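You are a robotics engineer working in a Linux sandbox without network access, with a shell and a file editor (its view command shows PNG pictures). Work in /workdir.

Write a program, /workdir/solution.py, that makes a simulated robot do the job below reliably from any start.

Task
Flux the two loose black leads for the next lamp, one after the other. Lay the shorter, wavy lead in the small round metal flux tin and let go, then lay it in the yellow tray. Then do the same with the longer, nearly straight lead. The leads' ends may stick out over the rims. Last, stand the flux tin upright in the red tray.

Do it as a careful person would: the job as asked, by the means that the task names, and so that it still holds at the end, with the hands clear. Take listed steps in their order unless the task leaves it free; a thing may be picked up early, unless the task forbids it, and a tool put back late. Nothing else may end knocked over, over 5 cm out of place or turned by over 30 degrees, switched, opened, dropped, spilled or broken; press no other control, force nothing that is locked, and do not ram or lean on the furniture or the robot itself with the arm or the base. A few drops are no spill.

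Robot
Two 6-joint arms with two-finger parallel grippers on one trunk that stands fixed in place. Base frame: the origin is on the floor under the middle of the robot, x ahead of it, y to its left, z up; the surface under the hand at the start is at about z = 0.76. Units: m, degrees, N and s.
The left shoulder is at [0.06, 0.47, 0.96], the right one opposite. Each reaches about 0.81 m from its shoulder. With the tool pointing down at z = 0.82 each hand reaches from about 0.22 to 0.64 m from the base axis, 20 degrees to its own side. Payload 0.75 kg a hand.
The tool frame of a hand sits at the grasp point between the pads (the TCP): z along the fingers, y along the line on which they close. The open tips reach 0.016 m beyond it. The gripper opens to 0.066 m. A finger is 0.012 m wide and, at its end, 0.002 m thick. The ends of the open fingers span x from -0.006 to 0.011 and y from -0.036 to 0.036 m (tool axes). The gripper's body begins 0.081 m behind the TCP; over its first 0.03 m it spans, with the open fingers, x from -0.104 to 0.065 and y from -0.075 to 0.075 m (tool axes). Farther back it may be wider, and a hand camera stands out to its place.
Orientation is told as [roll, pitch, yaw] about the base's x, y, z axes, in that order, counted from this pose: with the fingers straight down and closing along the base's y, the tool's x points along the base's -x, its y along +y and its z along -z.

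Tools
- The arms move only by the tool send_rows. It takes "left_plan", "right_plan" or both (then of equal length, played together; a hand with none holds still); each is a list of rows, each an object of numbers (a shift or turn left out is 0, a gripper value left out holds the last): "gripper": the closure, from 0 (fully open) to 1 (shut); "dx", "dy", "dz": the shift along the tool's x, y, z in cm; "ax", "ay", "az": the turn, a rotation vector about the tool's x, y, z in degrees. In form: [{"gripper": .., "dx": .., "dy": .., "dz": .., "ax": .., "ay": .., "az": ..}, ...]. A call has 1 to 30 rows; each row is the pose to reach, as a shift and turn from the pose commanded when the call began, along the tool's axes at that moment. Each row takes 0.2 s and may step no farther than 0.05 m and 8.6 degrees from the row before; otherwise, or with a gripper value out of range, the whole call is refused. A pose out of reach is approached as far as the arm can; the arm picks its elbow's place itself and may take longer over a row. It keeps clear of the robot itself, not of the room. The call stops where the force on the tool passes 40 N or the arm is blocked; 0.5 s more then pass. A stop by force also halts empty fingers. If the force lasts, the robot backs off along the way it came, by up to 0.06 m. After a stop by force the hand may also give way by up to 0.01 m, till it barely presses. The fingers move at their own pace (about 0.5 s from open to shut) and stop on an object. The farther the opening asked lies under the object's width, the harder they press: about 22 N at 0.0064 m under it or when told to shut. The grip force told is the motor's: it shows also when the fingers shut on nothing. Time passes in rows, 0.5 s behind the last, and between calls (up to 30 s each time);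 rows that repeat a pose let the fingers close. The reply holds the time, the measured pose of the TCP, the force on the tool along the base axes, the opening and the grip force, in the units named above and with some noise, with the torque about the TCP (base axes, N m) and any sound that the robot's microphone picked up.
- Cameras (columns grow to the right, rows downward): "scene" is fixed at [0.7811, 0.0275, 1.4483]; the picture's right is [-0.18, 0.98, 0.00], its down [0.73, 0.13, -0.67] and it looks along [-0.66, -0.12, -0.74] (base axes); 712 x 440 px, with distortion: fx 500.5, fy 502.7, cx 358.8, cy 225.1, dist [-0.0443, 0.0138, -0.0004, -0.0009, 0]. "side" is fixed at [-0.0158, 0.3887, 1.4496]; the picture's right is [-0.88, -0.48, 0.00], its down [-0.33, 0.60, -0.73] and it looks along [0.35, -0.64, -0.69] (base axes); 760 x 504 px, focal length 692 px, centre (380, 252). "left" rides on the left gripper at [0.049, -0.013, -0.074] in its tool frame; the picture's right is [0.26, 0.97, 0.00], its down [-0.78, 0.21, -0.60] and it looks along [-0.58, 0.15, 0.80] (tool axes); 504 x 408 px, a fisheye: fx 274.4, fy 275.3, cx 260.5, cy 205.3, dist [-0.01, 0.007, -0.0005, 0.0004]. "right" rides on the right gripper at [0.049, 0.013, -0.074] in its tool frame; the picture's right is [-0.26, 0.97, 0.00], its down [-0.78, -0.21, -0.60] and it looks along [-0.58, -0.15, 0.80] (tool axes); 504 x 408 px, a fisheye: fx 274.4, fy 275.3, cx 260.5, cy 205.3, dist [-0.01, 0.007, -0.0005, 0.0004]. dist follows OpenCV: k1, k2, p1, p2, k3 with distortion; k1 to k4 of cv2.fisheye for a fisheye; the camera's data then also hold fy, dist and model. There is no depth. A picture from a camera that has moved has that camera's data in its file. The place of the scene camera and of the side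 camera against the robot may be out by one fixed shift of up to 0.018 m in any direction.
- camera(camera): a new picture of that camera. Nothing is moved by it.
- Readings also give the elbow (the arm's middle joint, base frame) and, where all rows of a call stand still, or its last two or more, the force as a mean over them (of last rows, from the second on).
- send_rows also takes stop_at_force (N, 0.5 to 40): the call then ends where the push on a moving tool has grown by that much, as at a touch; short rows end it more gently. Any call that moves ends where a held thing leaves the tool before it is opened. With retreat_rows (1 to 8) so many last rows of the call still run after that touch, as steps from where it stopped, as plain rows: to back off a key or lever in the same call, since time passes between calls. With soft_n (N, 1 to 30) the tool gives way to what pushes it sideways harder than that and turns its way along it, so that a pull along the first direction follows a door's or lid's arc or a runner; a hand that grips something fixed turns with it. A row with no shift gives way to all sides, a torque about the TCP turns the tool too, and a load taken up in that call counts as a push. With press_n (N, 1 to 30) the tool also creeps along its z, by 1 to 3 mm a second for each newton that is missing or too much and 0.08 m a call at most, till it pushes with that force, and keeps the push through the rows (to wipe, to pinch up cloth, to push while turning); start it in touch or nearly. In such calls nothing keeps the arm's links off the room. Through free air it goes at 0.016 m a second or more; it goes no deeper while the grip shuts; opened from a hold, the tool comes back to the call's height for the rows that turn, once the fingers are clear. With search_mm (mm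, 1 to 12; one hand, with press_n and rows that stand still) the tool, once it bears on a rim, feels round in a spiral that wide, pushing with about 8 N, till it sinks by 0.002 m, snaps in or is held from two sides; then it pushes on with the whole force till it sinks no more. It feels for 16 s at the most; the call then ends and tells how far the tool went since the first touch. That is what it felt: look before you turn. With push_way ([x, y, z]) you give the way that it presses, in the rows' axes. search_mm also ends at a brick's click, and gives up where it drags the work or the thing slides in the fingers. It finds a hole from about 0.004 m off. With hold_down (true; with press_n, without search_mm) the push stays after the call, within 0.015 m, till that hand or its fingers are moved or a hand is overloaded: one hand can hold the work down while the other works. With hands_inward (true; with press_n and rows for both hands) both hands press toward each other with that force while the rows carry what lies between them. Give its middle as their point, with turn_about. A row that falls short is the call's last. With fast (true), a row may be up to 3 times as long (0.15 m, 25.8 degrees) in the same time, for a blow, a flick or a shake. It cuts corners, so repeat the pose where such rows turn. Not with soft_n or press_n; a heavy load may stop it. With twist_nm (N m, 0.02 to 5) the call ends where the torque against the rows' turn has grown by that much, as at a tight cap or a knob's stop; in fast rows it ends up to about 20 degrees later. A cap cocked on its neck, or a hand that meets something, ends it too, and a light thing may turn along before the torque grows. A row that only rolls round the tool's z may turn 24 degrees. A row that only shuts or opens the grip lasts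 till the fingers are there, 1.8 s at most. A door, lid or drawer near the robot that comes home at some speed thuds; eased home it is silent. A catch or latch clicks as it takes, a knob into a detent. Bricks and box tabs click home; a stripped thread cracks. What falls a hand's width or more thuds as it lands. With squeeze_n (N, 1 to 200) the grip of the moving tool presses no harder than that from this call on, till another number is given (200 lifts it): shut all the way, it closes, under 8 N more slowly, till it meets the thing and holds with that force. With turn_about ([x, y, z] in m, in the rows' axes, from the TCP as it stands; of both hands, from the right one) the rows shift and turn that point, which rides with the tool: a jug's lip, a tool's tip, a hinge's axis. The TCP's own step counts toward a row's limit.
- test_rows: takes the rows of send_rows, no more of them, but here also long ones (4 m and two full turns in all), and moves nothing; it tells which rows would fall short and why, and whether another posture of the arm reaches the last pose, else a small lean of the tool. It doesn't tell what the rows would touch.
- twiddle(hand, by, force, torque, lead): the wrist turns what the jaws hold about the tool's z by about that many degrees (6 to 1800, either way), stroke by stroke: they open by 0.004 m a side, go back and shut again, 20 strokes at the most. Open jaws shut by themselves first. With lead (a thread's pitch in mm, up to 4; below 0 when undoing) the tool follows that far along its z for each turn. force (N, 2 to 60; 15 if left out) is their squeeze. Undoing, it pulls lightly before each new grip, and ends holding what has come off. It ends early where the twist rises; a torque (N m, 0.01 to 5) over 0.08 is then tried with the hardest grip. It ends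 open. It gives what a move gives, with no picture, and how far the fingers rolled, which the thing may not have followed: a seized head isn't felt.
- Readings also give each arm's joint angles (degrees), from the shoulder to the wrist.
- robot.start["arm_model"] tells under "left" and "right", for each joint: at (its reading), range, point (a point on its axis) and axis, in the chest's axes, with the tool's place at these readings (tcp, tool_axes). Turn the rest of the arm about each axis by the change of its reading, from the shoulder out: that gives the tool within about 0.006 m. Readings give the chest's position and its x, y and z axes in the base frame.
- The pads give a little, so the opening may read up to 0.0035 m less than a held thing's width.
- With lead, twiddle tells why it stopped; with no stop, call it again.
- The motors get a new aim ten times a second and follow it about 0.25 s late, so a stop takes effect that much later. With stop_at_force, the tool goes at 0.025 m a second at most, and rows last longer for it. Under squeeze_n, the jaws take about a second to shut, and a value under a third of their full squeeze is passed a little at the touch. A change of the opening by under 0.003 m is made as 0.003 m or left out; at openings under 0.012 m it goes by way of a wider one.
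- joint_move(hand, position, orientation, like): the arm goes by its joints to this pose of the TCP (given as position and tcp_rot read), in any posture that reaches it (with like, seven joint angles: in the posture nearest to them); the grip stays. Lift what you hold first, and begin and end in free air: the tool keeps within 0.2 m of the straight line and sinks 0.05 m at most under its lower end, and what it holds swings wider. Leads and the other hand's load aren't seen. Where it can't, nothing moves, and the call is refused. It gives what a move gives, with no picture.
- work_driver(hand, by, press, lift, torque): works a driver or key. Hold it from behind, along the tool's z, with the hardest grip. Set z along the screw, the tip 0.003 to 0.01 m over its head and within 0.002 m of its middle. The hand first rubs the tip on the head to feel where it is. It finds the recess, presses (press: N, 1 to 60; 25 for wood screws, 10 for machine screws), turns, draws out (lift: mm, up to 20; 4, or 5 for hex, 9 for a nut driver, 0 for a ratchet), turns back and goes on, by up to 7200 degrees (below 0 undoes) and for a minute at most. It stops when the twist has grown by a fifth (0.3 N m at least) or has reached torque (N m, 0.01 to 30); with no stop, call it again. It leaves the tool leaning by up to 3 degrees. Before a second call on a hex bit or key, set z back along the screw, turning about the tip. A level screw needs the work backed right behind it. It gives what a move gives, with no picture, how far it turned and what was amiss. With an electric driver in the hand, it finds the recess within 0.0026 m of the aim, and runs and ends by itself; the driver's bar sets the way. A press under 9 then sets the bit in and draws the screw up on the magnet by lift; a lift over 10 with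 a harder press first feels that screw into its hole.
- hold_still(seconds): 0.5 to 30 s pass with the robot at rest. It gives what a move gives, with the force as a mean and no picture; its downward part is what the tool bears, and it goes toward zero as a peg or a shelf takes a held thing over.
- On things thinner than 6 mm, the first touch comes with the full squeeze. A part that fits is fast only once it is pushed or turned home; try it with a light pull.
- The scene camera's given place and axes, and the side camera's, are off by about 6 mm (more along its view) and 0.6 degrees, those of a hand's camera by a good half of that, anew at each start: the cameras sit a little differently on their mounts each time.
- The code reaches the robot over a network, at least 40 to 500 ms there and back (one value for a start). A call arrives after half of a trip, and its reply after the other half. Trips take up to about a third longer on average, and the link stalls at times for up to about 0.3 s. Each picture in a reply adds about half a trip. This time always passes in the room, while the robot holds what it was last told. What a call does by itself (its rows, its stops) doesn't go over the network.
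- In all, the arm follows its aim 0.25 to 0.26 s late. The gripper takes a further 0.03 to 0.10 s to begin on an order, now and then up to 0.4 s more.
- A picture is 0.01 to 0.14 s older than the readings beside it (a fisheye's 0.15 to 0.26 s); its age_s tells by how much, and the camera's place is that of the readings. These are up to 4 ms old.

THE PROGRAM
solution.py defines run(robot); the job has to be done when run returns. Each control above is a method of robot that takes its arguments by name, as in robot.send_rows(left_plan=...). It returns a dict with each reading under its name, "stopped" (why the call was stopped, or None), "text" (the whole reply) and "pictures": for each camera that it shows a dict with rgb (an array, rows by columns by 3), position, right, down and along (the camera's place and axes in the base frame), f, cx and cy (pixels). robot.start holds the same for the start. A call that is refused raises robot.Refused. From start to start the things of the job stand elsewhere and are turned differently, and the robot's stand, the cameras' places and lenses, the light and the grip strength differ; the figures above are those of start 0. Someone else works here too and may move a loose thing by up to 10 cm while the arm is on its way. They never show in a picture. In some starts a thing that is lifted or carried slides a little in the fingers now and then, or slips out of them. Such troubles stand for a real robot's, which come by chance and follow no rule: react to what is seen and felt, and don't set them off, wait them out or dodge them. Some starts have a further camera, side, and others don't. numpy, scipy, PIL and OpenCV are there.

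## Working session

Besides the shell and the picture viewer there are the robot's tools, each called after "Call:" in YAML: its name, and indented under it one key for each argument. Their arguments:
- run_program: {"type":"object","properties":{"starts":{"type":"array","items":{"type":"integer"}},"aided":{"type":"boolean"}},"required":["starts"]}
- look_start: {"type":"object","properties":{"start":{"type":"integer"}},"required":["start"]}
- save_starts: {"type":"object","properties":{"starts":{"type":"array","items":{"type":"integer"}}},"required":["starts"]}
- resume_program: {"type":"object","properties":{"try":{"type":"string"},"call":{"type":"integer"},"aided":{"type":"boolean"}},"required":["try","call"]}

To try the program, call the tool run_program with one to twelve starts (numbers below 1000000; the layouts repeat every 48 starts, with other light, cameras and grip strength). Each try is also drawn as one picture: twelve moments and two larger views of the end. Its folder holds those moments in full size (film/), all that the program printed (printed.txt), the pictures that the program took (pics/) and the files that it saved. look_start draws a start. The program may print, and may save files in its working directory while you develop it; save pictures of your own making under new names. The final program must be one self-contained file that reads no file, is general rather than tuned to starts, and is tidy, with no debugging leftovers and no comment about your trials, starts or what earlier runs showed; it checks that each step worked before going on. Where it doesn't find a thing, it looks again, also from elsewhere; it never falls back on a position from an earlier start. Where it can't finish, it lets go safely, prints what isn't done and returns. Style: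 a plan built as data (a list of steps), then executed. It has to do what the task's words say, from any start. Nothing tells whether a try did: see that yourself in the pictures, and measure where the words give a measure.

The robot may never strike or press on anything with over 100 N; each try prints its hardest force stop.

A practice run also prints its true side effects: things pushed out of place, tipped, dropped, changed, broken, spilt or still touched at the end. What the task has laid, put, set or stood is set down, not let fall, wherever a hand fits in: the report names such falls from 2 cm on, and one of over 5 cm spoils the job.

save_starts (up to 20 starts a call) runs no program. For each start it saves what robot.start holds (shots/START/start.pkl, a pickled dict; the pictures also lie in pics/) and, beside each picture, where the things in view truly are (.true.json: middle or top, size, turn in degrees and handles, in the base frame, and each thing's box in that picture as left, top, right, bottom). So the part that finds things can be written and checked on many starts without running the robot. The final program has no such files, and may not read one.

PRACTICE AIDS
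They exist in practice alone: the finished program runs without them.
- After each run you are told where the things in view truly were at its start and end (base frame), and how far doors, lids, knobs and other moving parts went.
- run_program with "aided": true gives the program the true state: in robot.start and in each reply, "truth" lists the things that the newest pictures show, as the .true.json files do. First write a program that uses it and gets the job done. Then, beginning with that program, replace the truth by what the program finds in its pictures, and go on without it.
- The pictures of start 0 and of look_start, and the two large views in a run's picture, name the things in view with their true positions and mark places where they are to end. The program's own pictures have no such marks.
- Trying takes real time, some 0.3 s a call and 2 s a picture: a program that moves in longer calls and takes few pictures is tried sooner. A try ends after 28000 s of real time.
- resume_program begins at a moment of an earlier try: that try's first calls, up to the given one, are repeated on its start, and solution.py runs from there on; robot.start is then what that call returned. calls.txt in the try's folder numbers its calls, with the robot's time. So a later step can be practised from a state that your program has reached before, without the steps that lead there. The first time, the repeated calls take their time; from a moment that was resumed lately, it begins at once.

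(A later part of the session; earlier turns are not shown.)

```bash
cd /workdir; cat src/b_view.py src/e_choose.py src/z_debug.py
```

```text
# ---------------------------------------------------------------- pictures

# A finger's outline in the tool frame, y counted outward from its pad: down the outer edge, across the tip, up
# the inner edge. With the further corners it encloses the whole finger.
FINGER_OUTLINE = np.array([[16.0, 20.6, -20.9], [9.1, 0.2, 18.9], [-0.8, -0.3, 17.0], [-27.0, 7.2, -51.5]]) / 1000
FINGER_CORNERS = np.array([[27, 4, -38], [28, 28, -38], [26, 30, -52], [20, 32, -70], [20, 3, -70], [-29, 4, -70],
                           [-30, 32, -70]]) / 1000
FINGERTIP = np.array([0.004, 0.0, 0.017])


def on_finger(points, side, opening):
    """Places points of the finger model on one finger (side -1 or 1), in the tool frame."""
    return (points + [0.0, opening / 2, 0.0]) * [1, side, 1]


class View:
    """A picture that tells the colour seen at points in space."""

    def __init__(self, picture):
        self.lens = picture
        self.eye = np.array(picture["position"], float)
        u, _, v = np.linalg.svd(np.array([picture["right"], picture["down"], picture["along"]], float))
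        self.axes = u @ v
        self.rgb = cv2.GaussianBlur(np.asarray(picture["rgb"], np.float32), (0, 0), 0.6)
        self.clear = np.ones(self.rgb.shape[:2], np.float32)
        self.fisheye = picture.get("model") == "fisheye"
        if self.fisheye:
            rows, columns = np.indices(self.clear.shape)
            self.clear[np.hypot(columns - picture["cx"], rows - picture["cy"]) > picture["f"]] = 0

    def project(self, points):
        x, y, z = np.moveaxis((points - self.eye) @ self.axes.T, -1, 0)
        k = self.lens.get("dist", np.zeros(5))
        if self.fisheye:
            radius = np.hypot(x, y) + 1e-12
            angle = np.arctan2(radius, z)
            scale = angle * np.polyval([k[3], k[2], k[1], k[0], 1.0], angle ** 2) / radius
            u, v = x * scale, y * scale
        else:
            x, y = (np.clip(c / np.maximum(z, 1e-6), -1.5, 1.5) for c in (x, y))
            r2 = x * x + y * y
            scale = np.polyval([k[4], k[1], k[0], 1.0], r2)
            u = x * scale + 2 * k[2] * x * y + k[3] * (r2 + 2 * x * x)
            v = y * scale + 2 * k[3] * x * y + k[2] * (r2 + 2 * y * y)
        f = self.lens["f"]
        return np.stack([u * f + self.lens["cx"], v * self.lens.get("fy", f) + self.lens["cy"]], -1)

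    def colours(self, points):
        """The colours at a grid of points, and which of these points the picture shows."""
        pixels = self.project(points).astype(np.float32)
        return (cv2.remap(self.rgb, pixels, None, cv2.INTER_LINEAR, borderMode=cv2.BORDER_REPLICATE),
                cv2.remap(self.clear, pixels, None, cv2.INTER_LINEAR) > 0.99)

    def pixel_size(self, point):
        return length(point - self.eye) / self.lens["f"]

    def onto(self, points, height):
        """Where the rays to the points meet a level plane."""
        rays = points - self.eye
        return self.eye + rays * ((height - self.eye[2]) / rays[..., 2:])

    def across(self, points, tangents):
        """Directions across a curve, as the camera sees it."""
        return unit(np.cross(tangents, points - self.eye))

    def profiles(self, points, directions, offsets):
        return self.colours(points[:, None] + directions[:, None] * np.asarray(offsets)[:, None])

    def hide(self, corners):
        """Marks what lies behind a convex body as not shown."""
        points = ((corners[:, None] + corners) / 2).reshape(-1, 3)
        hull = cv2.convexHull(self.project(points).round().astype(np.int32))
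        cv2.fillConvexPoly(self.clear, hull, 0)
        cv2.polylines(self.clear, [hull], True, 0, 5)


class Plan:
    """A view laid out from above on a level plane, over a box of places and a margin round it."""

    def __init__(self, view, box, height, cell, margin):
        self.cell, self.height = cell, height
        self.margin = int(np.ceil(margin / cell))
        self.low = np.array(box[0], float)
        self.size = np.ceil((np.array(box[1]) - self.low) / cell).astype(int)
        x, y = np.meshgrid(*(self.low[i] + cell * np.arange(-self.margin, self.size[i] + self.margin)
                             for i in (0, 1)), indexing="ij")
        self.rgb, self.seen = view.colours(np.dstack([x, y, np.full_like(x, height)]))
        self.middle = self.place(self.size / 2)

    def place(self, index):
        return np.append(self.low + self.cell * np.asarray(index), self.height)

    def inner(self, layer, shift=(0, 0)):
        """The part of a layer that lies over the box, shifted by whole cells."""
        i, j = self.margin + shift[0], self.margin + shift[1]
        return layer[i:i + self.size[0], j:j + self.size[1]]

    def total(self, layers, offsets):
        """For every place in the box, the sum of the layers' values, each at its offset from that place."""
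        shifts = np.clip(np.round(offsets[:, :2] / self.cell), -self.margin, self.margin).astype(int)
        result = np.zeros(self.size, np.float32)
        for layer, shift in zip(layers, shifts):
            result += self.inner(layer, shift)
        return result

    def lines(self, channel, flank, count):
        """For each of some directions: the channel along a short line, and along its two flanks."""
        for angle in np.arange(count) * np.pi / count:
            along = np.array([np.sin(angle), np.cos(angle)])
            kernel = np.zeros((9, 9), np.float32)
            cv2.line(kernel, *(np.round(4 + s * 2.4 * along).astype(int).tolist() for s in (-1, 1)), 1.0)
            line = cv2.filter2D(channel, -1, kernel / kernel.sum())
            shift = np.array([along[1], -along[0]]) * flank / self.cell
            yield line, *(cv2.warpAffine(line, np.c_[np.eye(2), s * shift], line.shape[1::-1],
                                         borderMode=cv2.BORDER_REPLICATE) for s in (-1, 1))


def direction_index(tangents, count):
    return np.round(np.arctan2(tangents[:, 1], tangents[:, 0]) * count / np.pi).astype(int) % count


def peak(scores):
    index = np.unravel_index(scores.argmax(), scores.shape)
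    return float(scores[index]), index


def best_offsets(strength, offsets, reach):
    """For each profile: the offset of its strongest feature within reach, and that feature's strength."""
    best = (strength * (1 - 0.4 * (offsets / reach) ** 2) - (abs(offsets) > reach)).argmax(1)
    return offsets[best], strength[np.arange(len(best)), best]


def fit_pose(pose, measure, reaches, slack):
    """Moves a pose till its model lies on the features that are seen near it.

    measure(pose, reach) gives model points, directions, the features' offsets along these, and weights.
    slack: how far the pose may well shift along, and turn about, the base axes.
    """
    stiffness = np.diag(0.001 / np.r_[slack[:3], np.radians(slack[3:])])
    total = np.zeros(6)
    for reach in reaches:
        points, directions, offsets, weights = measure(pose, reach)
        rows = np.hstack([directions, np.cross(points - pose.p, directions)])
        step = np.zeros(6)
        for scale in (1.0, 0.5, 0.25):
            w = weights / np.sqrt(1 + ((rows @ step - offsets) / (scale * reach)) ** 2)
            step = np.linalg.lstsq(np.vstack([rows * w[:, None], stiffness]),
                                   np.r_[offsets * w, -stiffness @ total], rcond=None)[0]
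        total += step
        pose = Pose(pose.p + step[:3], spin(np.degrees(step[3:])) @ pose.R)
    return pose


def joined(parts):
    return tuple(np.concatenate(column) for column in zip(*parts))


def camera_shift(picture, tool, opening):
    """How far a hand's camera sits from its stated place (tool axes), judged by the fingers' outline."""
    view = View(picture)
    pieces = [(0, np.linspace(0.35, 0.95, 12)), (1, np.linspace(0.25, 0.75, 4)), (2, np.linspace(0.03, 0.5, 12))]
    edge = np.diff(FINGER_OUTLINE, axis=0)
    outline = np.vstack([FINGER_OUTLINE[i] + np.outer(part, edge[i]) for i, part in pieces])
    ahead = outline + np.vstack([np.outer(np.ones_like(part), edge[i]) for i, part in pieces])
    points, onward = (tool.apply(np.vstack([on_finger(c, side, opening) for side in (-1, 1)])) - tool.p
                      for c in (outline, ahead))
    tangents = (onward - points) * np.repeat([1, -1], len(outline))[:, None]

    def rise(pose, offsets, half):
        at = pose.apply(points)
        outward = view.across(at, tangents)
        inside, outside = (np.log(view.profiles(at, outward, offsets + s * half)[0].max(-1) + 20) for s in (-1, 1))
        return at, outward, outside - inside

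    def measure(pose, reach):
        offsets = np.linspace(-reach, reach, 41)
        at, outward, strength = rise(pose, offsets, 0.0005)
        found, strength = best_offsets(strength, offsets, reach)
        return at, outward, found, 3 * ramp(strength, 0.1, 0.4)

    steps = np.arange(-0.009, 0.0091, 0.0015)
    guesses = [Pose(tool.p + np.array(shift) @ view.axes, np.eye(3))
               for shift in product(steps, steps, steps[::3])]
    guess = max(guesses, key=lambda pose: np.clip(rise(pose, np.zeros(1), 0.0013)[2], -1, 1).mean())
    fitted = fit_pose(guess, measure, (0.003, 0.002, 0.0015, 0.001), (0.005,) * 3 + (0.01,) * 3)
    return tool.R.T @ (tool.p - fitted.p)



# ---------------------------------------------------------------- choosing where the hand goes

HAND_BODY = np.array([[-0.104, -0.035, -0.081], [-0.104, 0.035, -0.081], [0.065, -0.03, -0.074], [0.065, 0.03, -0.074],
                      [-0.04, -0.075, -0.081], [-0.04, 0.075, -0.081], [0.02, -0.075, -0.081], [0.02, 0.075, -0.081]])
FINGER = np.vstack([FINGERTIP * [1, 0, 1], FINGERTIP + [0, 0.002, 0]] + [
    FINGERTIP + [x, min(0.002 + 0.5 * up, 0.03), -up]
    for up in (0.004, 0.009, 0.015, 0.022, 0.03, 0.04, 0.056, 0.072)
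    for x in np.linspace(-0.005 - 0.38 * up, 0.005 + 0.17 * up, 3)])
AJAR, NARROW, WIDE = 0.01, 0.014, 0.022
NEAR, FAR = 0.003, 0.008
SIDESTEP = 0.022


def fingers(opening):
    return np.vstack([on_finger(FINGER, side, opening) for side in (-1, 1)])


def rise_needed(points, obstacles, margin, radii=0.0):
    """How far sets of points have to rise to clear the fixed things and the obstacles."""
    top = np.where(points[..., 0] < PLATE_EDGE + margin, PLATE_TOP, BENCH)
    for obstacle in (FarCorners, *obstacles):
        outside, rim, floor = obstacle.walls(points)
        top = np.maximum(top, np.where(outside > margin, BENCH, np.where(outside > -margin, rim, floor)))
    return (top + radii - points[..., 2]).max(-1)


def pose_cost(arm, poses):
    """The arm's strain, and a cost for bringing the hand's body low, above all where tall equipment may stand."""
    x, y, z = np.moveaxis(poses.apply(HAND_BODY), -1, 0)
    room = (z - np.where(x < PLATE_EDGE + 0.02, PLATE_TOP, BENCH + 0.035)).min(-1)
    astray = np.maximum(ramp(x, 0.55, 0.62) * ramp(-z, -0.88, -0.82), ramp(abs(y), 0.36, 0.43) * ramp(-z, -0.94, -0.9))
    return arm.strain(poses) + IMPOSSIBLE * (room < 0.008) + 5 * ramp(-room, -0.025, -0.008) + 12 * astray.max(-1)


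@dataclass
class Choice:
    cost: float
    arm: Arm = None
    tool: Pose = None
    opening: float = 0.0
    grounded: bool = False


def best_viewpoint(arm, point, yaws, height):
    """A pose from which the hand's camera sees all round a point, with the fingers at that height over it."""
    yaw, lean = combinations(yaws, (0, 10, 20, 30, 40))
    outward = turn(2, heading(point - arm.shoulder))
    attitudes = outward @ turn(1, -lean) @ outward.T @ turn(2, yaw) @ TOOL_DOWN
    poses = Pose(point - attitudes @ (FINGERTIP + [-0.025, 0, height]), attitudes)
    outline = np.vstack([fingers(Arm.OPEN + 2 * SIDESTEP), HAND_BODY])
    rise = np.maximum(rise_needed(poses.apply(outline), [], 0.02) + 0.015, 0)
    poses = poses.raised(rise)
    cost = pose_cost(arm, poses) + 50 * rise
    return Choice(cost.min(), arm, poses[cost.argmin()])


def possible_grips(arm, thing, obstacles):
    """For each way of leaning the hand, the best place to pinch the thing; after a miss, elsewhere and deeper."""
    anchors, tangents, up, anchor_cost = thing.anchors()
    anchor_cost += sum(3 * (length(anchors - thing.pose.apply(miss)) < 0.01) for miss in thing.misses)
    bite = thing.BITE + 0.0015 * min(len(thing.misses), 2)
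    sideways = unit(np.cross(up, tangents))
    frames = np.stack([np.cross(sideways, up), sideways, np.broadcast_to(up, sideways.shape)], -1)
    choices = []
    for pitch, roll, flip in product(range(-30, 31, 10), thing.ROLLS, (1, -1)):
        z = -(frames @ turn(0, roll) @ turn(1, pitch))[..., 2]
        y = flip * unit(np.cross(z, tangents))
        attitudes = np.stack([np.cross(y, z), y, z], -1)
        deepest = Pose(anchors + bite * z - attitudes @ FINGERTIP, attitudes)
        options = []
        for opening, opening_cost in ((WIDE, 0), (NARROW, 3)):
            points = deepest.apply(np.vstack([fingers(opening), fingers(opening / 2), fingers(0.0)]))
            floor, near, far = (rise_needed(points, obstacles, margin) for margin in (0.0, NEAR, FAR))
            poses = deepest.raised(np.clip(near, 0, bite))
            cost = (pose_cost(arm, poses) + anchor_cost + opening_cost + 8 * (z * tangents).sum(-1) ** 2
                    + 6 * (ramp(near, 0, bite) - ramp(floor, 0, bite)) + 5 * ramp(far - bite, -0.0012, 0.001)
                    + 30 * ramp(near - bite, -0.0012, 0.001) + 1000 * np.maximum(near - bite, 0))
            best = cost.argmin()
            options.append(Choice(cost[best], arm, poses[best], opening, floor[best] > -0.002))
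        choices.append(min(options, key=lambda choice: choice.cost))
    return choices


def best_release(arm, thing, hold, target, obstacles):
    """Where to open the hand, so that the held thing lies as deep and as centrally in the target as it can."""
    attitudes, offsets, cost = thing.layings(hold)
    index, yaw = combinations(range(len(cost)), range(0, 360, 10))
    attitudes, offsets = turn(2, yaw) @ attitudes[index], offsets[index]
    lying = Pose(target.pose.p + offsets[:, None] * turn(2, yaw)[..., 0] - attitudes @ thing.centre, attitudes)
    cost = cost[index] + (offsets / target.ROOM) ** 2
    keep = arm.strain((lying @ hold.inverse()).raised(0.02)) + cost < IMPOSSIBLE
    if not keep.any():
        return Choice(IMPOSSIBLE)
    lying, cost = lying[keep], cost[keep]
    tools = lying @ hold.inverse()
    body, tips = lying.apply(thing.body[::2]), tools.apply(fingers(NARROW))
    near, far = (np.maximum(rise_needed(body, obstacles, margin, thing.radii[::2]),
                            rise_needed(tips, obstacles, margin, NEAR)) for margin in (NEAR, FAR))
    others = [obstacle for obstacle in obstacles if obstacle is not target]
    crowded = rise_needed(body * [1, 1, 0], others, 0.015) > BENCH
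    tools = tools.raised(near)
    cost += (pose_cost(arm, tools) + 150 * (near + far + 0.1) + 5 * ramp(near, -0.008, -0.002) + 2 * crowded
             + 6 * ramp(-body[..., 0].min(-1), -0.25, -0.2))
    best = cost.argmin()
    tool = tools[best]
    roomy = rise_needed(tool.apply(fingers(WIDE)), obstacles, FAR) < 0
    return Choice(cost[best], arm, tool, WIDE if roomy else NARROW, thing.STANDS)


def best_grip(arms, thing, target, obstacles):
    """The grip that is best for both taking the thing and laying it in the target."""
    best = Choice(IMPOSSIBLE)
    for grip in sorted((grip for arm in arms for grip in possible_grips(arm, thing, obstacles)), key=lambda g: g.cost):
        if grip.cost + 8 > best.cost:
            break
        grip.cost += best_release(grip.arm, thing, grip.tool.inverse() @ thing.pose, target, obstacles).cost
        best = min(best, grip, key=lambda choice: choice.cost)
    return best


# ---- development logging (not part of the final program)
import pickle as _pk, time as _time, traceback as _tb
np.set_printoptions(suppress=True, linewidth=220, precision=4)
_S = dict(robot=None, truth={}, n=0, t=0.0, calls=0, pics=0, views=[], job=None)
_NAMES = {'wavy lead': 'threaded housing wire', 'straight lead': 'connector lead', 'flux tin': 'flux tin', 'yellow tray': 'yellow parts tray', 'red tray': 'red scrap tray'}
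def _log(*a):
    with open('log.txt', 'a') as f: print(f"[{_S['calls']:3d} {_S['t']:5.1f}]", *a, file=f)
def _ps(p): return f"({p.p[0]*1000:.0f},{p.p[1]*1000:.0f},{p.p[2]*1000:.1f}) rpy{Rotation.from_matrix(p.R).as_euler('xyz', degrees=True).round(0)}"
def _ts(p): return _ps(Pose(p.p, p.R @ TOOL_DOWN))
def _tr(th):
    t = _S['truth'].get(_NAMES.get(th.name))
    return '' if t is None else f"TRUE {(np.array(t['centre'])*1000).round(0)} yaw {t.get('yaw')} tilt {t.get('tilt')} z {t.get('foot_top_z')}"
class _Robot:
    def __init__(self, r): self._r = r; self.start = r.start; self.Refused = r.Refused; self._note(r.start)
    def _note(self, reply):
        _S['t'] = reply.get('t', _S['t'])
        if reply.get('pictures'): _S['truth'] = {t['name']: t for t in reply.get('truth') or []}
    def __getattr__(self, name):
        f = getattr(self._r, name)
        def g(**kw):
            reply = f(**kw); _S['calls'] += 1; self._note(reply)
            if name == 'camera': _S['pics'] += 1
            if name == 'send_rows':
                extra = [k for k in reply if not k.startswith(('left_', 'right_', 'chest')) and k not in ('t', 'text', 'stopped', 'pictures', 'truth') and 'joints allow' not in k]
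                if extra or reply['stopped'] or 'short' in reply['text']: _log('   REPLY', reply['stopped'], {k: reply[k] for k in extra})
            return reply
        return g
def _draw(view, thing, pose, tag):
    im = np.ascontiguousarray(np.asarray(view.lens['rgb'])[:, :, ::-1])
    if view.fisheye:
        cs, _ = cv2.findContours((view.clear > 0.5).astype(np.uint8), cv2.RETR_LIST, cv2.CHAIN_APPROX_SIMPLE); cv2.drawContours(im, cs, -1, (255, 128, 0), 1)
    for th, po, col in [(c, c.pose, (255, 255, 0)) for c in _S['job'].containers if c.pose is not None and c is not thing] + [(thing, pose, (0, 255, 0))]:
        if isinstance(th, Tray):
            pts = np.c_[np.array([[1, 1], [1, -1], [-1, -1], [-1, 1], [1, 1]]) * th.HALF, np.zeros(5)]; pts = np.vstack([np.linspace(a, b, 10) for a, b in zip(pts, pts[1:])])
        else: pts = th.body[:48:2] if isinstance(th, Tin) else th.body[::4]
        for p in view.project(po.apply(pts)):
            if np.all(abs(p) < 5000): cv2.circle(im, (int(round(p[0])), int(round(p[1]))), 1, col, -1)
    _S['n'] += 1; name = f"v{_S['n']:02d}"
    cv2.putText(im, f'{name} {tag}', (4, 16), 0, 0.5, (0, 255, 255), 2); cv2.imwrite(name + '.jpg', im, [cv2.IMWRITE_JPEG_QUALITY, 92])
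    return name
def _pack(v): return dict(lens={k: x for k, x in v.lens.items() if k != 'rgb'}, png=cv2.imencode('.png', np.asarray(v.lens['rgb']))[1], eye=v.eye, clear=np.packbits(v.clear > 0.5))
def _wrap_seeing(cls, name):
    f = getattr(cls, name)
    def g(self, views, *a):
        t0 = _time.process_time(); before = self.pose; s = f(self, views, *a); vs = views if isinstance(views, list) else [views]
        n = _draw(vs[0], self, s.pose, f'{name} {self.name} q{s.quality:.2f} s{s.seen:.2f}')
        _S['views'].append(dict(id=n, kind=name, thing=self.name, before=(before.p, before.R), after=(s.pose.p, s.pose.R), views=[_pack(v) for v in vs], truth=_S['truth'],
                                containers={c.name: (c.pose.p, c.pose.R) for c in _S['job'].containers if c.pose is not None}))
        _log(f'  {n} {name} {self.name} q{s.quality:.2f} s{s.seen:.2f} {_ps(s.pose)} d{((s.pose.p-before.p)*1000).round(0)} {_time.process_time()-t0:.1f}s', _tr(self))
        return s
    setattr(cls, name, g)
for _c in (Lead, Container):
    for _n in ('examine', 'follow'): _wrap_seeing(_c, _n)
def _wrap(cls, name, pre=None, post=None):
    f = getattr(cls, name)
    def g(self, *a, **k):
        if pre: pre(self, *a, **k)
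        r = f(self, *a, **k)
        if post: post(self, r, *a, **k)
        return r
    setattr(cls, name, g)
def _follow_post(arm, r, way, opening=None):
    if way:
        e = (arm.pose.p - way[-1].p) * 1000
        if length(e) > 3: _log(f'   move {arm.side[0]} n={len(way)} err {e.round(1)} at {_ts(arm.pose)} q{arm.joints(arm.pose).round(0)}')
_wrap(Arm, 'follow', post=_follow_post)
_trace = []
_wrap(Arm, 'send', post=lambda a, r, *x, **k: _trace.append(f'{a.pose.p[2]*1000:.1f}/{a.push:.0f}'))
_wrap(Arm, 'sink', pre=lambda a, d: (_trace.clear(), _trace.append(f'{a.pose.p[2]*1000:.1f}/{a.push:.0f}')), post=lambda a, r, d: _log(f'   sink {d*1000:.0f} touch={r} tipz={a.pose.apply(FINGERTIP)[2]*1000:.1f}', ' '.join(_trace)))
_wrap(Arm, 'grip', post=lambda a, r, o: _log(f'   grip {o} -> {a.width} push {a.push} z {a.pose.p[2]*1000:.1f}'))
_wrap(Job, 'perform', pre=lambda j, s: _log(f'STEP {s}'), post=lambda j, r, s: _log(f' result {r}'))
_wrap(Job, 'take', pre=lambda j, th, g: _log(f' take {g.arm.side} cost {g.cost:.1f} {_ts(g.tool)} open {g.opening} grounded {g.grounded} anchor {((th.pose.inverse() @ g.tool).apply(FINGERTIP)*1000).round(0)}'))
_wrap(Job, 'lay_down', pre=lambda j, r: _log(f' lay cost {r.cost:.1f} {_ts(r.tool)} open {r.opening} thing {_ps(r.tool @ j.hold)} width {j.arm.width}'))
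_wrap(Job, '__init__', pre=lambda j, *a: _S.update(job=j), post=lambda j, r, robot, leads, cs: [_log(f'start {t.name}', None if t.pose is None else _ps(t.pose)) for t in leads + cs])
_finit = Failed.__init__
def _failed(self, *a): _finit(self, *a); _log(' FAILED', *a)
Failed.__init__ = _failed
_run = run
def run(robot):
    t0 = _time.time()
    try: _run(_Robot(robot))
    except Exception: _log(_tb.format_exc()); raise
    finally:
        _pk.dump(_S['views'], open('views.pkl', 'wb')); print(f"calls {_S['calls']} pics {_S['pics']} t {_S['t']} real {_time.time()-t0:.0f}")
```

```bash
cd /workdir/dev; cat audit.py lg.sh t22.py; python audit.py 013 | cut -c1-220
```

```text
import sys,glob,pickle,re,numpy as np
N={'wavy lead':'threaded housing wire','straight lead':'connector lead','flux tin':'flux tin','yellow tray':'yellow parts tray','red tray':'red scrap tray'}
for d in sorted(glob.glob('/workdir/runs/'+sys.argv[1]+'*')):
    V={e['id']:e for e in pickle.load(open(d+'/views.pkl','rb'))}
    out=[]; last={}; known={}; step=None; ev=''
    for line in open(d+'/log.txt'):
        m=re.search(r'STEP the (\w+).* into the (\w+)',line)
        if m: step=m.groups(); out.append(f'\n  {step[0][0]}>{step[1][0]}:')
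        if ' take ' in line: out.append('T'+line.split(' take ')[1][0])
        if ' lay ' in line: out.append('L')
        if 'FAILED' in line: out.append('!'+line.split('FAILED')[1].strip().replace('the ','').replace(' lead','')[:22]+'!')
        if 'thud' in line: out.append('THUD')
        m=re.search(r'(v\d+) (examine|follow) (\w+ \w+) q(\S+)',line)
        if m:
            t=V[m[1]]['truth']
            if float(m[4])<0.75: out.append(f'{m[1]}q{m[4]}')
            for n in ('flux tin','yellow tray','red tray'):
                if N[n] in t:
                    c=np.array(t[N[n]]['centre'])
                    if n in last and np.linalg.norm(c-last[n])>0.0045 and not (n=='flux tin' and step[0]=='flux'): out.append(f'[{m[1]} {n[0]} moved {np.linalg.norm(c-last[n])*1000:.0f}]')
                    last[n]=c
            known.update(t)
        if 'result True' in line and known:
            a=known.get({'wavy':N['wavy lead'],'straight':N['straight lead'],'flux':'flux tin'}[step[0]]); b=known.get({'flux':'flux tin','yellow':N['yellow tray'],'red':N['red tray']}[step[1]])
            if a and b: out.append(f"ok d{np.linalg.norm(np.subtract(a['centre'],b['centre'])[:2])*1000:.0f} z{a['centre'][2]*1000-760:.0f}({a['foot_top_z'][0]*1000-760:.0f}..{a['foot_top_z'][1]*1000-760:.0f})")
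    s=' '.join(out); parts=s.split('\n')
    print(d.split('/')[-1],'|'.join(p.strip() for p in parts[1:]))
#!/bin/sh
# lg.sh RUN from to : compact log
grep -v "   move " /workdir/runs/$1/log.txt | sed -e 's/^\[ */[/' | awk -F'[][ ]+' -v a=${2:-0} -v b=${3:-9999} '$2>=a && $2<=b' | sed -e 's/  */ /g' -e 's/rpy\[ */[/g' -e 's/\. / /g' -e 's/\.\]/]/g' -e 's/ lead / /' | cut -c1-${4:-190}
import sys,glob,pickle,re,numpy as np
N={'wavy':'threaded housing wire','straight':'connector lead','flux':'flux tin'}
R={}
for d in sorted(glob.glob('/workdir/runs/'+sys.argv[1]+'*')):
    V={e['id']:e for e in pickle.load(open(d+'/views.pkl','rb'))}; held=False
    for line in open(d+'/log.txt'):
        m=re.search(r'STEP the (\w+).* into the (\w+)',line)
        if m: step=m.groups()
        if ' take ' in line: anchor=float(line.split('anchor [')[1].split()[0]); held=True
        if ' lay ' in line or 'FAILED' in line: held=False
        m=re.search(r'(v\d+) follow (flux|yellow|red)',line)
        if m and held and m[2]==step[1]:
            t=V[m[1]]['truth'].get(N[step[0]])
            if t: R.setdefault(step,[]).append((round(t['foot_top_z'][0]*1000-801),round(anchor),d.split('/')[-1][1:].replace('_start','s')))
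for k,v in R.items(): print(k,' '.join(f'{a}(a{b})' + (c if a<-8 else '') for a,b,c in sorted(v)))
013_start10 w>f: Tr v03q0.16 !wavy isn't where it wa! Tr L ok d4 z27(0..53)|w>y: Tl L ok d5 z9(3..15)|s>f: Tr L ok d9 z18(7..29)|s>y: Tl v19q0.57 L ok d4 z27(19..34)|f>r: Tr L ok d2 z15(4..27)|w>y: ok d5 z9(3..15)|s>y: v
013_start11 w>f: Tr L ok d2 z26(0..52)|w>y: Tr L [v09 y moved 6] ok d2 z9(3..15)|s>f: Tr L ok d9 z15(1..29)|s>y: Tr L ok d25 z26(3..50)|f>r: Tr L ok d3 z15(4..27)|w>y: ok d2 z9(3..15)|s>y: ok d25 z26(3..50)
013_start13 w>f: Tl L ok d1 z25(0..51)|w>y: Tl L ok d1 z12(4..20)|s>f: Tr L ok d7 z15(2..29)|s>y: Tl L ok d1 z27(19..35)|f>r: Tr L ok d3 z15(4..27)|w>y: ok d1 z12(4..20)|s>y: ok d1 z27(19..35)
013_start14 w>f: Tl L ok d2 z27(0..54)|w>y: Tl L ok d6 z12(4..21)|s>f: Tr !right arm was stopped:! !straight isn't in fing! Tr L ok d3 z18(7..29)|s>y: Tl !straight isn't in fing! ok d35 z18(4..33)|f>r: Tr !right arm was 
013_start15 w>f: Tl L ok d8 z26(0..51)|w>y: Tl !wavy isn't in fingers! Tl !wavy isn't in fingers! [v12 f moved 11] Tl L ok d8 z11(4..18)|s>f: Tr v18q0.64 v19q0.71 v21q0.71 !flux tin isn't where i! L Tr v25q0.65 v27q0.63 
013_start29 w>f: Tl L ok d5 z27(0..54)|w>y: Tl [v09 f moved 7] L ok d6 z9(4..14)|s>f: Tr L ok d8 z15(1..29)|s>y: Tl L ok d8 z28(22..34)|f>r: Tr L ok d0 z15(4..27)|w>y: ok d6 z9(3..15)|s>y: ok d8 z28(22..34)
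013_start8 w>f: Tl L ok d4 z26(0..53)|w>y: Tl L ok d4 z9(3..15)|s>f: Tr L ok d3 z18(7..28)|s>y: Tl L ok d2 z28(21..35)|f>r: Tr L ok d3 z15(4..27)|w>y: ok d4 z9(3..15)|s>y: ok d2 z28(21..35)
013_start9 w>f: Tl L ok d2 z26(0..52)|w>y: Tl v09q0.72 L ok d7 z9(3..15)|s>f: Tr L ok d3 z19(9..29)|s>y: Tl L ok d21 z20(4..35)|f>r: Tr L ok d4 z15(4..27)|w>y: ok d7 z9(3..15)|s>y: ok d21 z20(4..35)
```

```bash
cd /workdir/dev; ls ../runs/013_start14; cat ../runs/013_start14/printed.txt; sh lg.sh 013_start14 0 999 230 | sed -n '28,140p'
```

```text
calls.txt
film
film.png
log.txt
pics
printed.txt
solution.py
v01.jpg
v02.jpg
v03.jpg
v04.jpg
v05.jpg
v06.jpg
v07.jpg
v08.jpg
v09.jpg
v10.jpg
v11.jpg
v12.jpg
v13.jpg
v14.jpg
v15.jpg
v16.jpg
v17.jpg
v18.jpg
v19.jpg
v20.jpg
v21.jpg
v22.jpg
v23.jpg
v24.jpg
v25.jpg
v26.jpg
v27.jpg
v28.jpg
v29.jpg
v30.jpg
views.pkl
Taking the straight lead into the flux tin: the right arm was stopped: stopped in row 8 (right hand): the held thing left the tool; the commanded pose is now the measured one.
While letting go: the straight lead isn't in the fingers.
Taking the straight lead into the yellow tray: the straight lead isn't in the fingers.
Taking the flux tin into the red tray: the right arm was stopped: stopped in row 6 (right hand): the held thing left the tool; the commanded pose is now the measured one.
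While letting go: the flux tin isn't in the fingers.
All done.
calls 225 pics 43 t 390.1 real 359
[55 110.8] sink 11 touch=False tipz=776.8 803.9/4 802.0/5 798.7/5 798.3/5 796.2/5 793.7/5
[56 112.5] grip 0.0 -> 0.0025 push 4.2 z 792.7
[59 119.0] v09 follow yellow tray q0.94 s0.55 (420,104,788.0) [0 0 14] d[0 0 0] 0.2s TRUE [427 104 774] yaw 15.0 tilt 0 z [0.76, 0.788]
[59 119.0] lay cost 13.0 (419,98,783.8) [-2 -9 -7] open 0.022 thing (418,105,776.6) [31 9 -22] width 0.0025
[65 128.0] sink 9 touch=False tipz=767.6 793.5/7 790.2/7 789.1/6 787.4/6 785.0/5
[66 130.5] grip 0.022 -> 0.0215 push 0.1 z 784.9
[71 136.2] v10 examine wavy q1.00 s1.00 (410,107,779.7) [28 9 -20] d[-7 2 2] 1.1s TRUE [421 106 772] yaw -18.0 tilt 0 z [0.764, 0.781]
[71 136.2] result True
[71 136.2] STEP the straight into the flux tin
[76 147.6] v11 examine straight q1.00 s1.00 (367,-229,762.8) [0 -1 -160] d[10 -8 -0] 0.4s TRUE [ 367 -226 762] yaw 34.0 tilt 0 z [0.759, 0.765]
[76 147.6] take right cost 22.3 (364,-234,777.0) [0 0 19] open 0.022 grounded True anchor [ 9 4 -3]
[78 154.2] v12 follow straight q0.88 s1.00 (368,-228,762.4) [0 -2 -160] d[ 1 1 -0] 0.0s TRUE [ 367 -226 762] yaw 34.0 tilt 0 z [0.759, 0.765]
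[79 156.0] grip 0.022 -> 0.022 push 3.6 z 816.5
[89 166.8] sink 24 touch=True tipz=759.5 788.7/7 786.0/7 783.6/6 782.2/6 779.7/5 776.8/6 776.3/11 776.4/15 776.5/9
[90 168.4] grip 0.01 -> 0.0095 push 5.3 z 776.3
[93 171.5] sink 6 touch=True tipz=759.3 776.3/5 776.3/10 776.2/15 776.3/7
[94 173.1] grip 0.0 -> 0.003 push 6.9 z 776.3
[96 177.8] REPLY stopped in row 8 (right hand): the held thing left the tool; the commanded pose is now the measured one {'stopped in row 8 (right hand)': 'the held thing left the tool; the commanded pose is now the measured one'}
[96 177.8] FAILED the right arm was stopped: stopped in row 8 (right hand): the held thing left the tool; the commanded pose is now the measured one
[96 177.8] FAILED the straight isn't in the fingers
[97 179.2] grip 0.014 -> 0.014 push 2.1 z 844.4
[102 184.1] v13 examine straight q1.00 s1.00 (335,-179,762.3) [-0 -3 -141] d[ 14 -34 -68] 0.3s TRUE [ 335 -181 762] yaw 54.0 tilt 0 z [0.759, 0.765]
[106 188.8] v14 examine straight q1.00 s1.00 (337,-182,762.5) [0 -2 -140] d[ 2 -2 0] 0.3s TRUE [ 335 -181 762] yaw 54.0 tilt 0 z [0.759, 0.765]
[106 188.8] take right cost 22.0 (336,-188,777.0) [0 0 39] open 0.022 grounded True anchor [ 9 4 -3]
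[108 195.8] v15 follow straight q0.88 s1.00 (337,-182,762.6) [0 -2 -141] d[-1 -1 0] 0.0s TRUE [ 335 -181 762] yaw 54.0 tilt 0 z [0.759, 0.765]
[109 197.6] grip 0.022 -> 0.022 push 4.2 z 817.3
[119 208.6] sink 23 touch=True tipz=759.0 787.7/6 784.5/6 782.8/6 780.4/6 779.2/6 776.5/6 776.1/11 776.0/19 776.0/12
[120 210.2] grip 0.01 -> 0.0103 push 5.0 z 776.0
[123 213.3] sink 6 touch=True tipz=758.9 776.0/5 775.9/9 775.9/14 775.9/10
[124 214.9] grip 0.0 -> 0.003 push 7.5 z 776.2
[127 220.7] v16 follow flux tin q0.96 s1.00 (247,-47,783.0) [-0 0 -0] d[ 0 -0 -0] 0.1s TRUE [248 -47 771] yaw -50.0 tilt 0 z [0.76, 0.783]
[127 220.7] lay cost 21.9 (249,-48,800.3) [0 -2 89] open 0.022 thing (245,-42,786.0) [0 0 -90] width 0.003
[133 229.1] sink 7 touch=False tipz=783.1 808.1/3 806.1/5 804.4/5 802.3/5 800.2/4
[134 231.2] grip 0.022 -> 0.022 push 1.2 z 800.1
[139 237.4] v17 examine straight q0.98 s1.00 (244,-45,783.4) [58 -1 -92] d[-1 -1 -3] 1.3s TRUE [245 -46 778] yaw 104.0 tilt 0 z [0.767, 0.789]
[139 237.4] result True
[139 237.4] STEP the straight into the yellow tray
[144 255.9] v18 examine straight q1.00 s1.00 (243,-37,784.0) [115 -3 91] d[-1 9 1] 1.4s TRUE [245 -46 778] yaw 104.0 tilt 0 z [0.767, 0.789]
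[144 255.9] take left cost 21.8 (244,-32,795.4) [0 0 -89] open 0.022 grounded False anchor [ 8 -5 3]
[146 263.8] v19 follow straight q0.98 s1.00 (244,-39,783.5) [115 -4 91] d[ 1 -3 -1] 0.0s TRUE [245 -46 778] yaw 104.0 tilt 0 z [0.767, 0.789]
[147 265.6] grip 0.022 -> 0.022 push -5.7 z 833.3
[155 274.5] sink 11 touch=False tipz=777.8 806.2/6 804.2/7 802.0/6 796.5/2 796.3/2 796.2/4 794.8/5
[156 276.1] grip 0.0 -> 0.0027 push 7.5 z 794.5
[158 282.1] FAILED the straight isn't in the fingers
[159 284.5] grip 0.014 -> 0.014 push 0.3 z 839.8
[164 289.6] v20 examine straight q1.00 s1.00 (441,85,785.7) [124 2 146] d[ -5 0 -43] 1.2s TRUE [452 79 778] yaw 160.0 tilt 0 z [0.764, 0.793]
[168 295.4] v21 examine straight q0.99 s1.00 (442,85,785.2) [108 3 146] d[ 1 0 -1] 1.2s TRUE [452 79 778] yaw 160.0 tilt 0 z [0.764, 0.793]
[168 295.4] result True
[168 295.4] STEP the flux tin into the red tray
[170 299.6] v22 examine red tray q0.96 s0.95 (439,-39,788.0) [0 0 16] d[0 0 0] 0.2s TRUE [439 -43 774] yaw -164.0 tilt 0 z [0.76, 0.788]
[170 299.6] take right cost 20.5 (265,-67,789.1) [8 0 30] open 0.022 grounded False anchor [ 14 -25 -11]
[173 311.1] v23 follow flux tin q0.99 s0.90 (247,-46,783.0) [0 0 0] d[ 1 -4 -0] 0.1s TRUE [248 -46 771] yaw -50.0 tilt 0 z [0.76, 0.783]
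[174 313.0] grip 0.022 -> 0.0217 push 5.2 z 828.0
[181 320.7] sink 10 touch=False tipz=771.7 798.9/6 796.8/5 794.8/5 792.5/6 790.0/5 788.5/6
[182 322.3] grip 0.0 -> 0.0025 push 9.5 z 787.9
[183 324.4] REPLY stopped in row 6 (right hand): the held thing left the tool; the commanded pose is now the measured one {'stopped in row 6 (right hand)': 'the held thing left the tool; the commanded pose is now the measured one'
[183 324.4] FAILED the right arm was stopped: stopped in row 6 (right hand): the held thing left the tool; the commanded pose is now the measured one
[183 324.4] FAILED the flux tin isn't in the fingers
[184 326.1] grip 0.014 -> 0.014 push -1.2 z 830.8
[187 329.7] v24 examine flux tin q1.00 s1.00 (247,-64,783.0) [-0 -0 0] d[-0 -0 -0] 0.1s TRUE [252 -65 771] yaw -57.0 tilt 0 z [0.76, 0.783]
[189 333.0] v25 examine flux tin q1.00 s1.00 (248,-65,783.1) [0 -0 0] d[-0 -0 0] 0.1s TRUE [252 -65 771] yaw -57.0 tilt 0 z [0.76, 0.783]
[189 333.0] take right cost 20.5 (267,-90,789.0) [8 -0 30] open 0.022 grounded False anchor [ 14 -25 -11]
[191 336.6] v26 follow flux tin q0.99 s0.88 (251,-65,783.1) [0 -0 0] d[3 0 0] 0.1s TRUE [252 -65 771] yaw -57.0 tilt 0 z [0.76, 0.783]
[192 338.4] grip 0.022 -> 0.022 push 5.7 z 828.9
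[199 346.3] sink 10 touch=False tipz=771.6 798.8/5 796.7/5 794.6/6 792.7/5 790.8/7 788.4/5
[200 347.9] grip 0.0 -> 0.0037 push 7.0 z 788.5
[203 353.4] v27 follow red tray q0.96 s0.43 (440,-39,788.0) [0 0 14] d[2 6 0] 0.2s TRUE [439 -43 774] yaw -164.0 tilt 0 z [0.76, 0.788]
[203 353.4] lay cost 20.2 (437,-60,791.9) [8 -0 -20] open 0.022 thing (444,-30,786.0) [0 -0 -50] width 0.0032
[212 365.1] sink 22 touch=True tipz=780.6 802.2/5 801.5/6 800.4/6 799.4/7 797.9/8 797.5/9 797.3/12 797.4/7
[213 367.1] grip 0.022 -> 0.0225 push -1.5 z 797.6
[216 370.6] v28 examine flux tin q0.97 s1.00 (443,-24,783.1) [0 -0 -0] d[-0 -0 -0] 0.1s TRUE [445 -27 775] yaw -105.0 tilt 0 z [0.764, 0.787]
[216 370.6] result True
[216 370.6] STEP the wavy into the yellow tray
[220 376.3] v29 examine wavy q0.94 s1.00 (421,106,765.1) [27 7 -21] d[ 12 -1 -15] 1.0s TRUE [420 106 772] yaw -18.0 tilt 0 z [0.764, 0.78]
[220 376.3] result True
[220 376.3] STEP the straight into the yellow tray
[224 382.5] v30 examine straight q0.98 s1.00 (446,79,785.5) [57 -6 -36] d[ 3 -7 0] 1.2s TRUE [452 79 778] yaw 160.0 tilt 0 z [0.764, 0.793]
[224 382.5] result True
```

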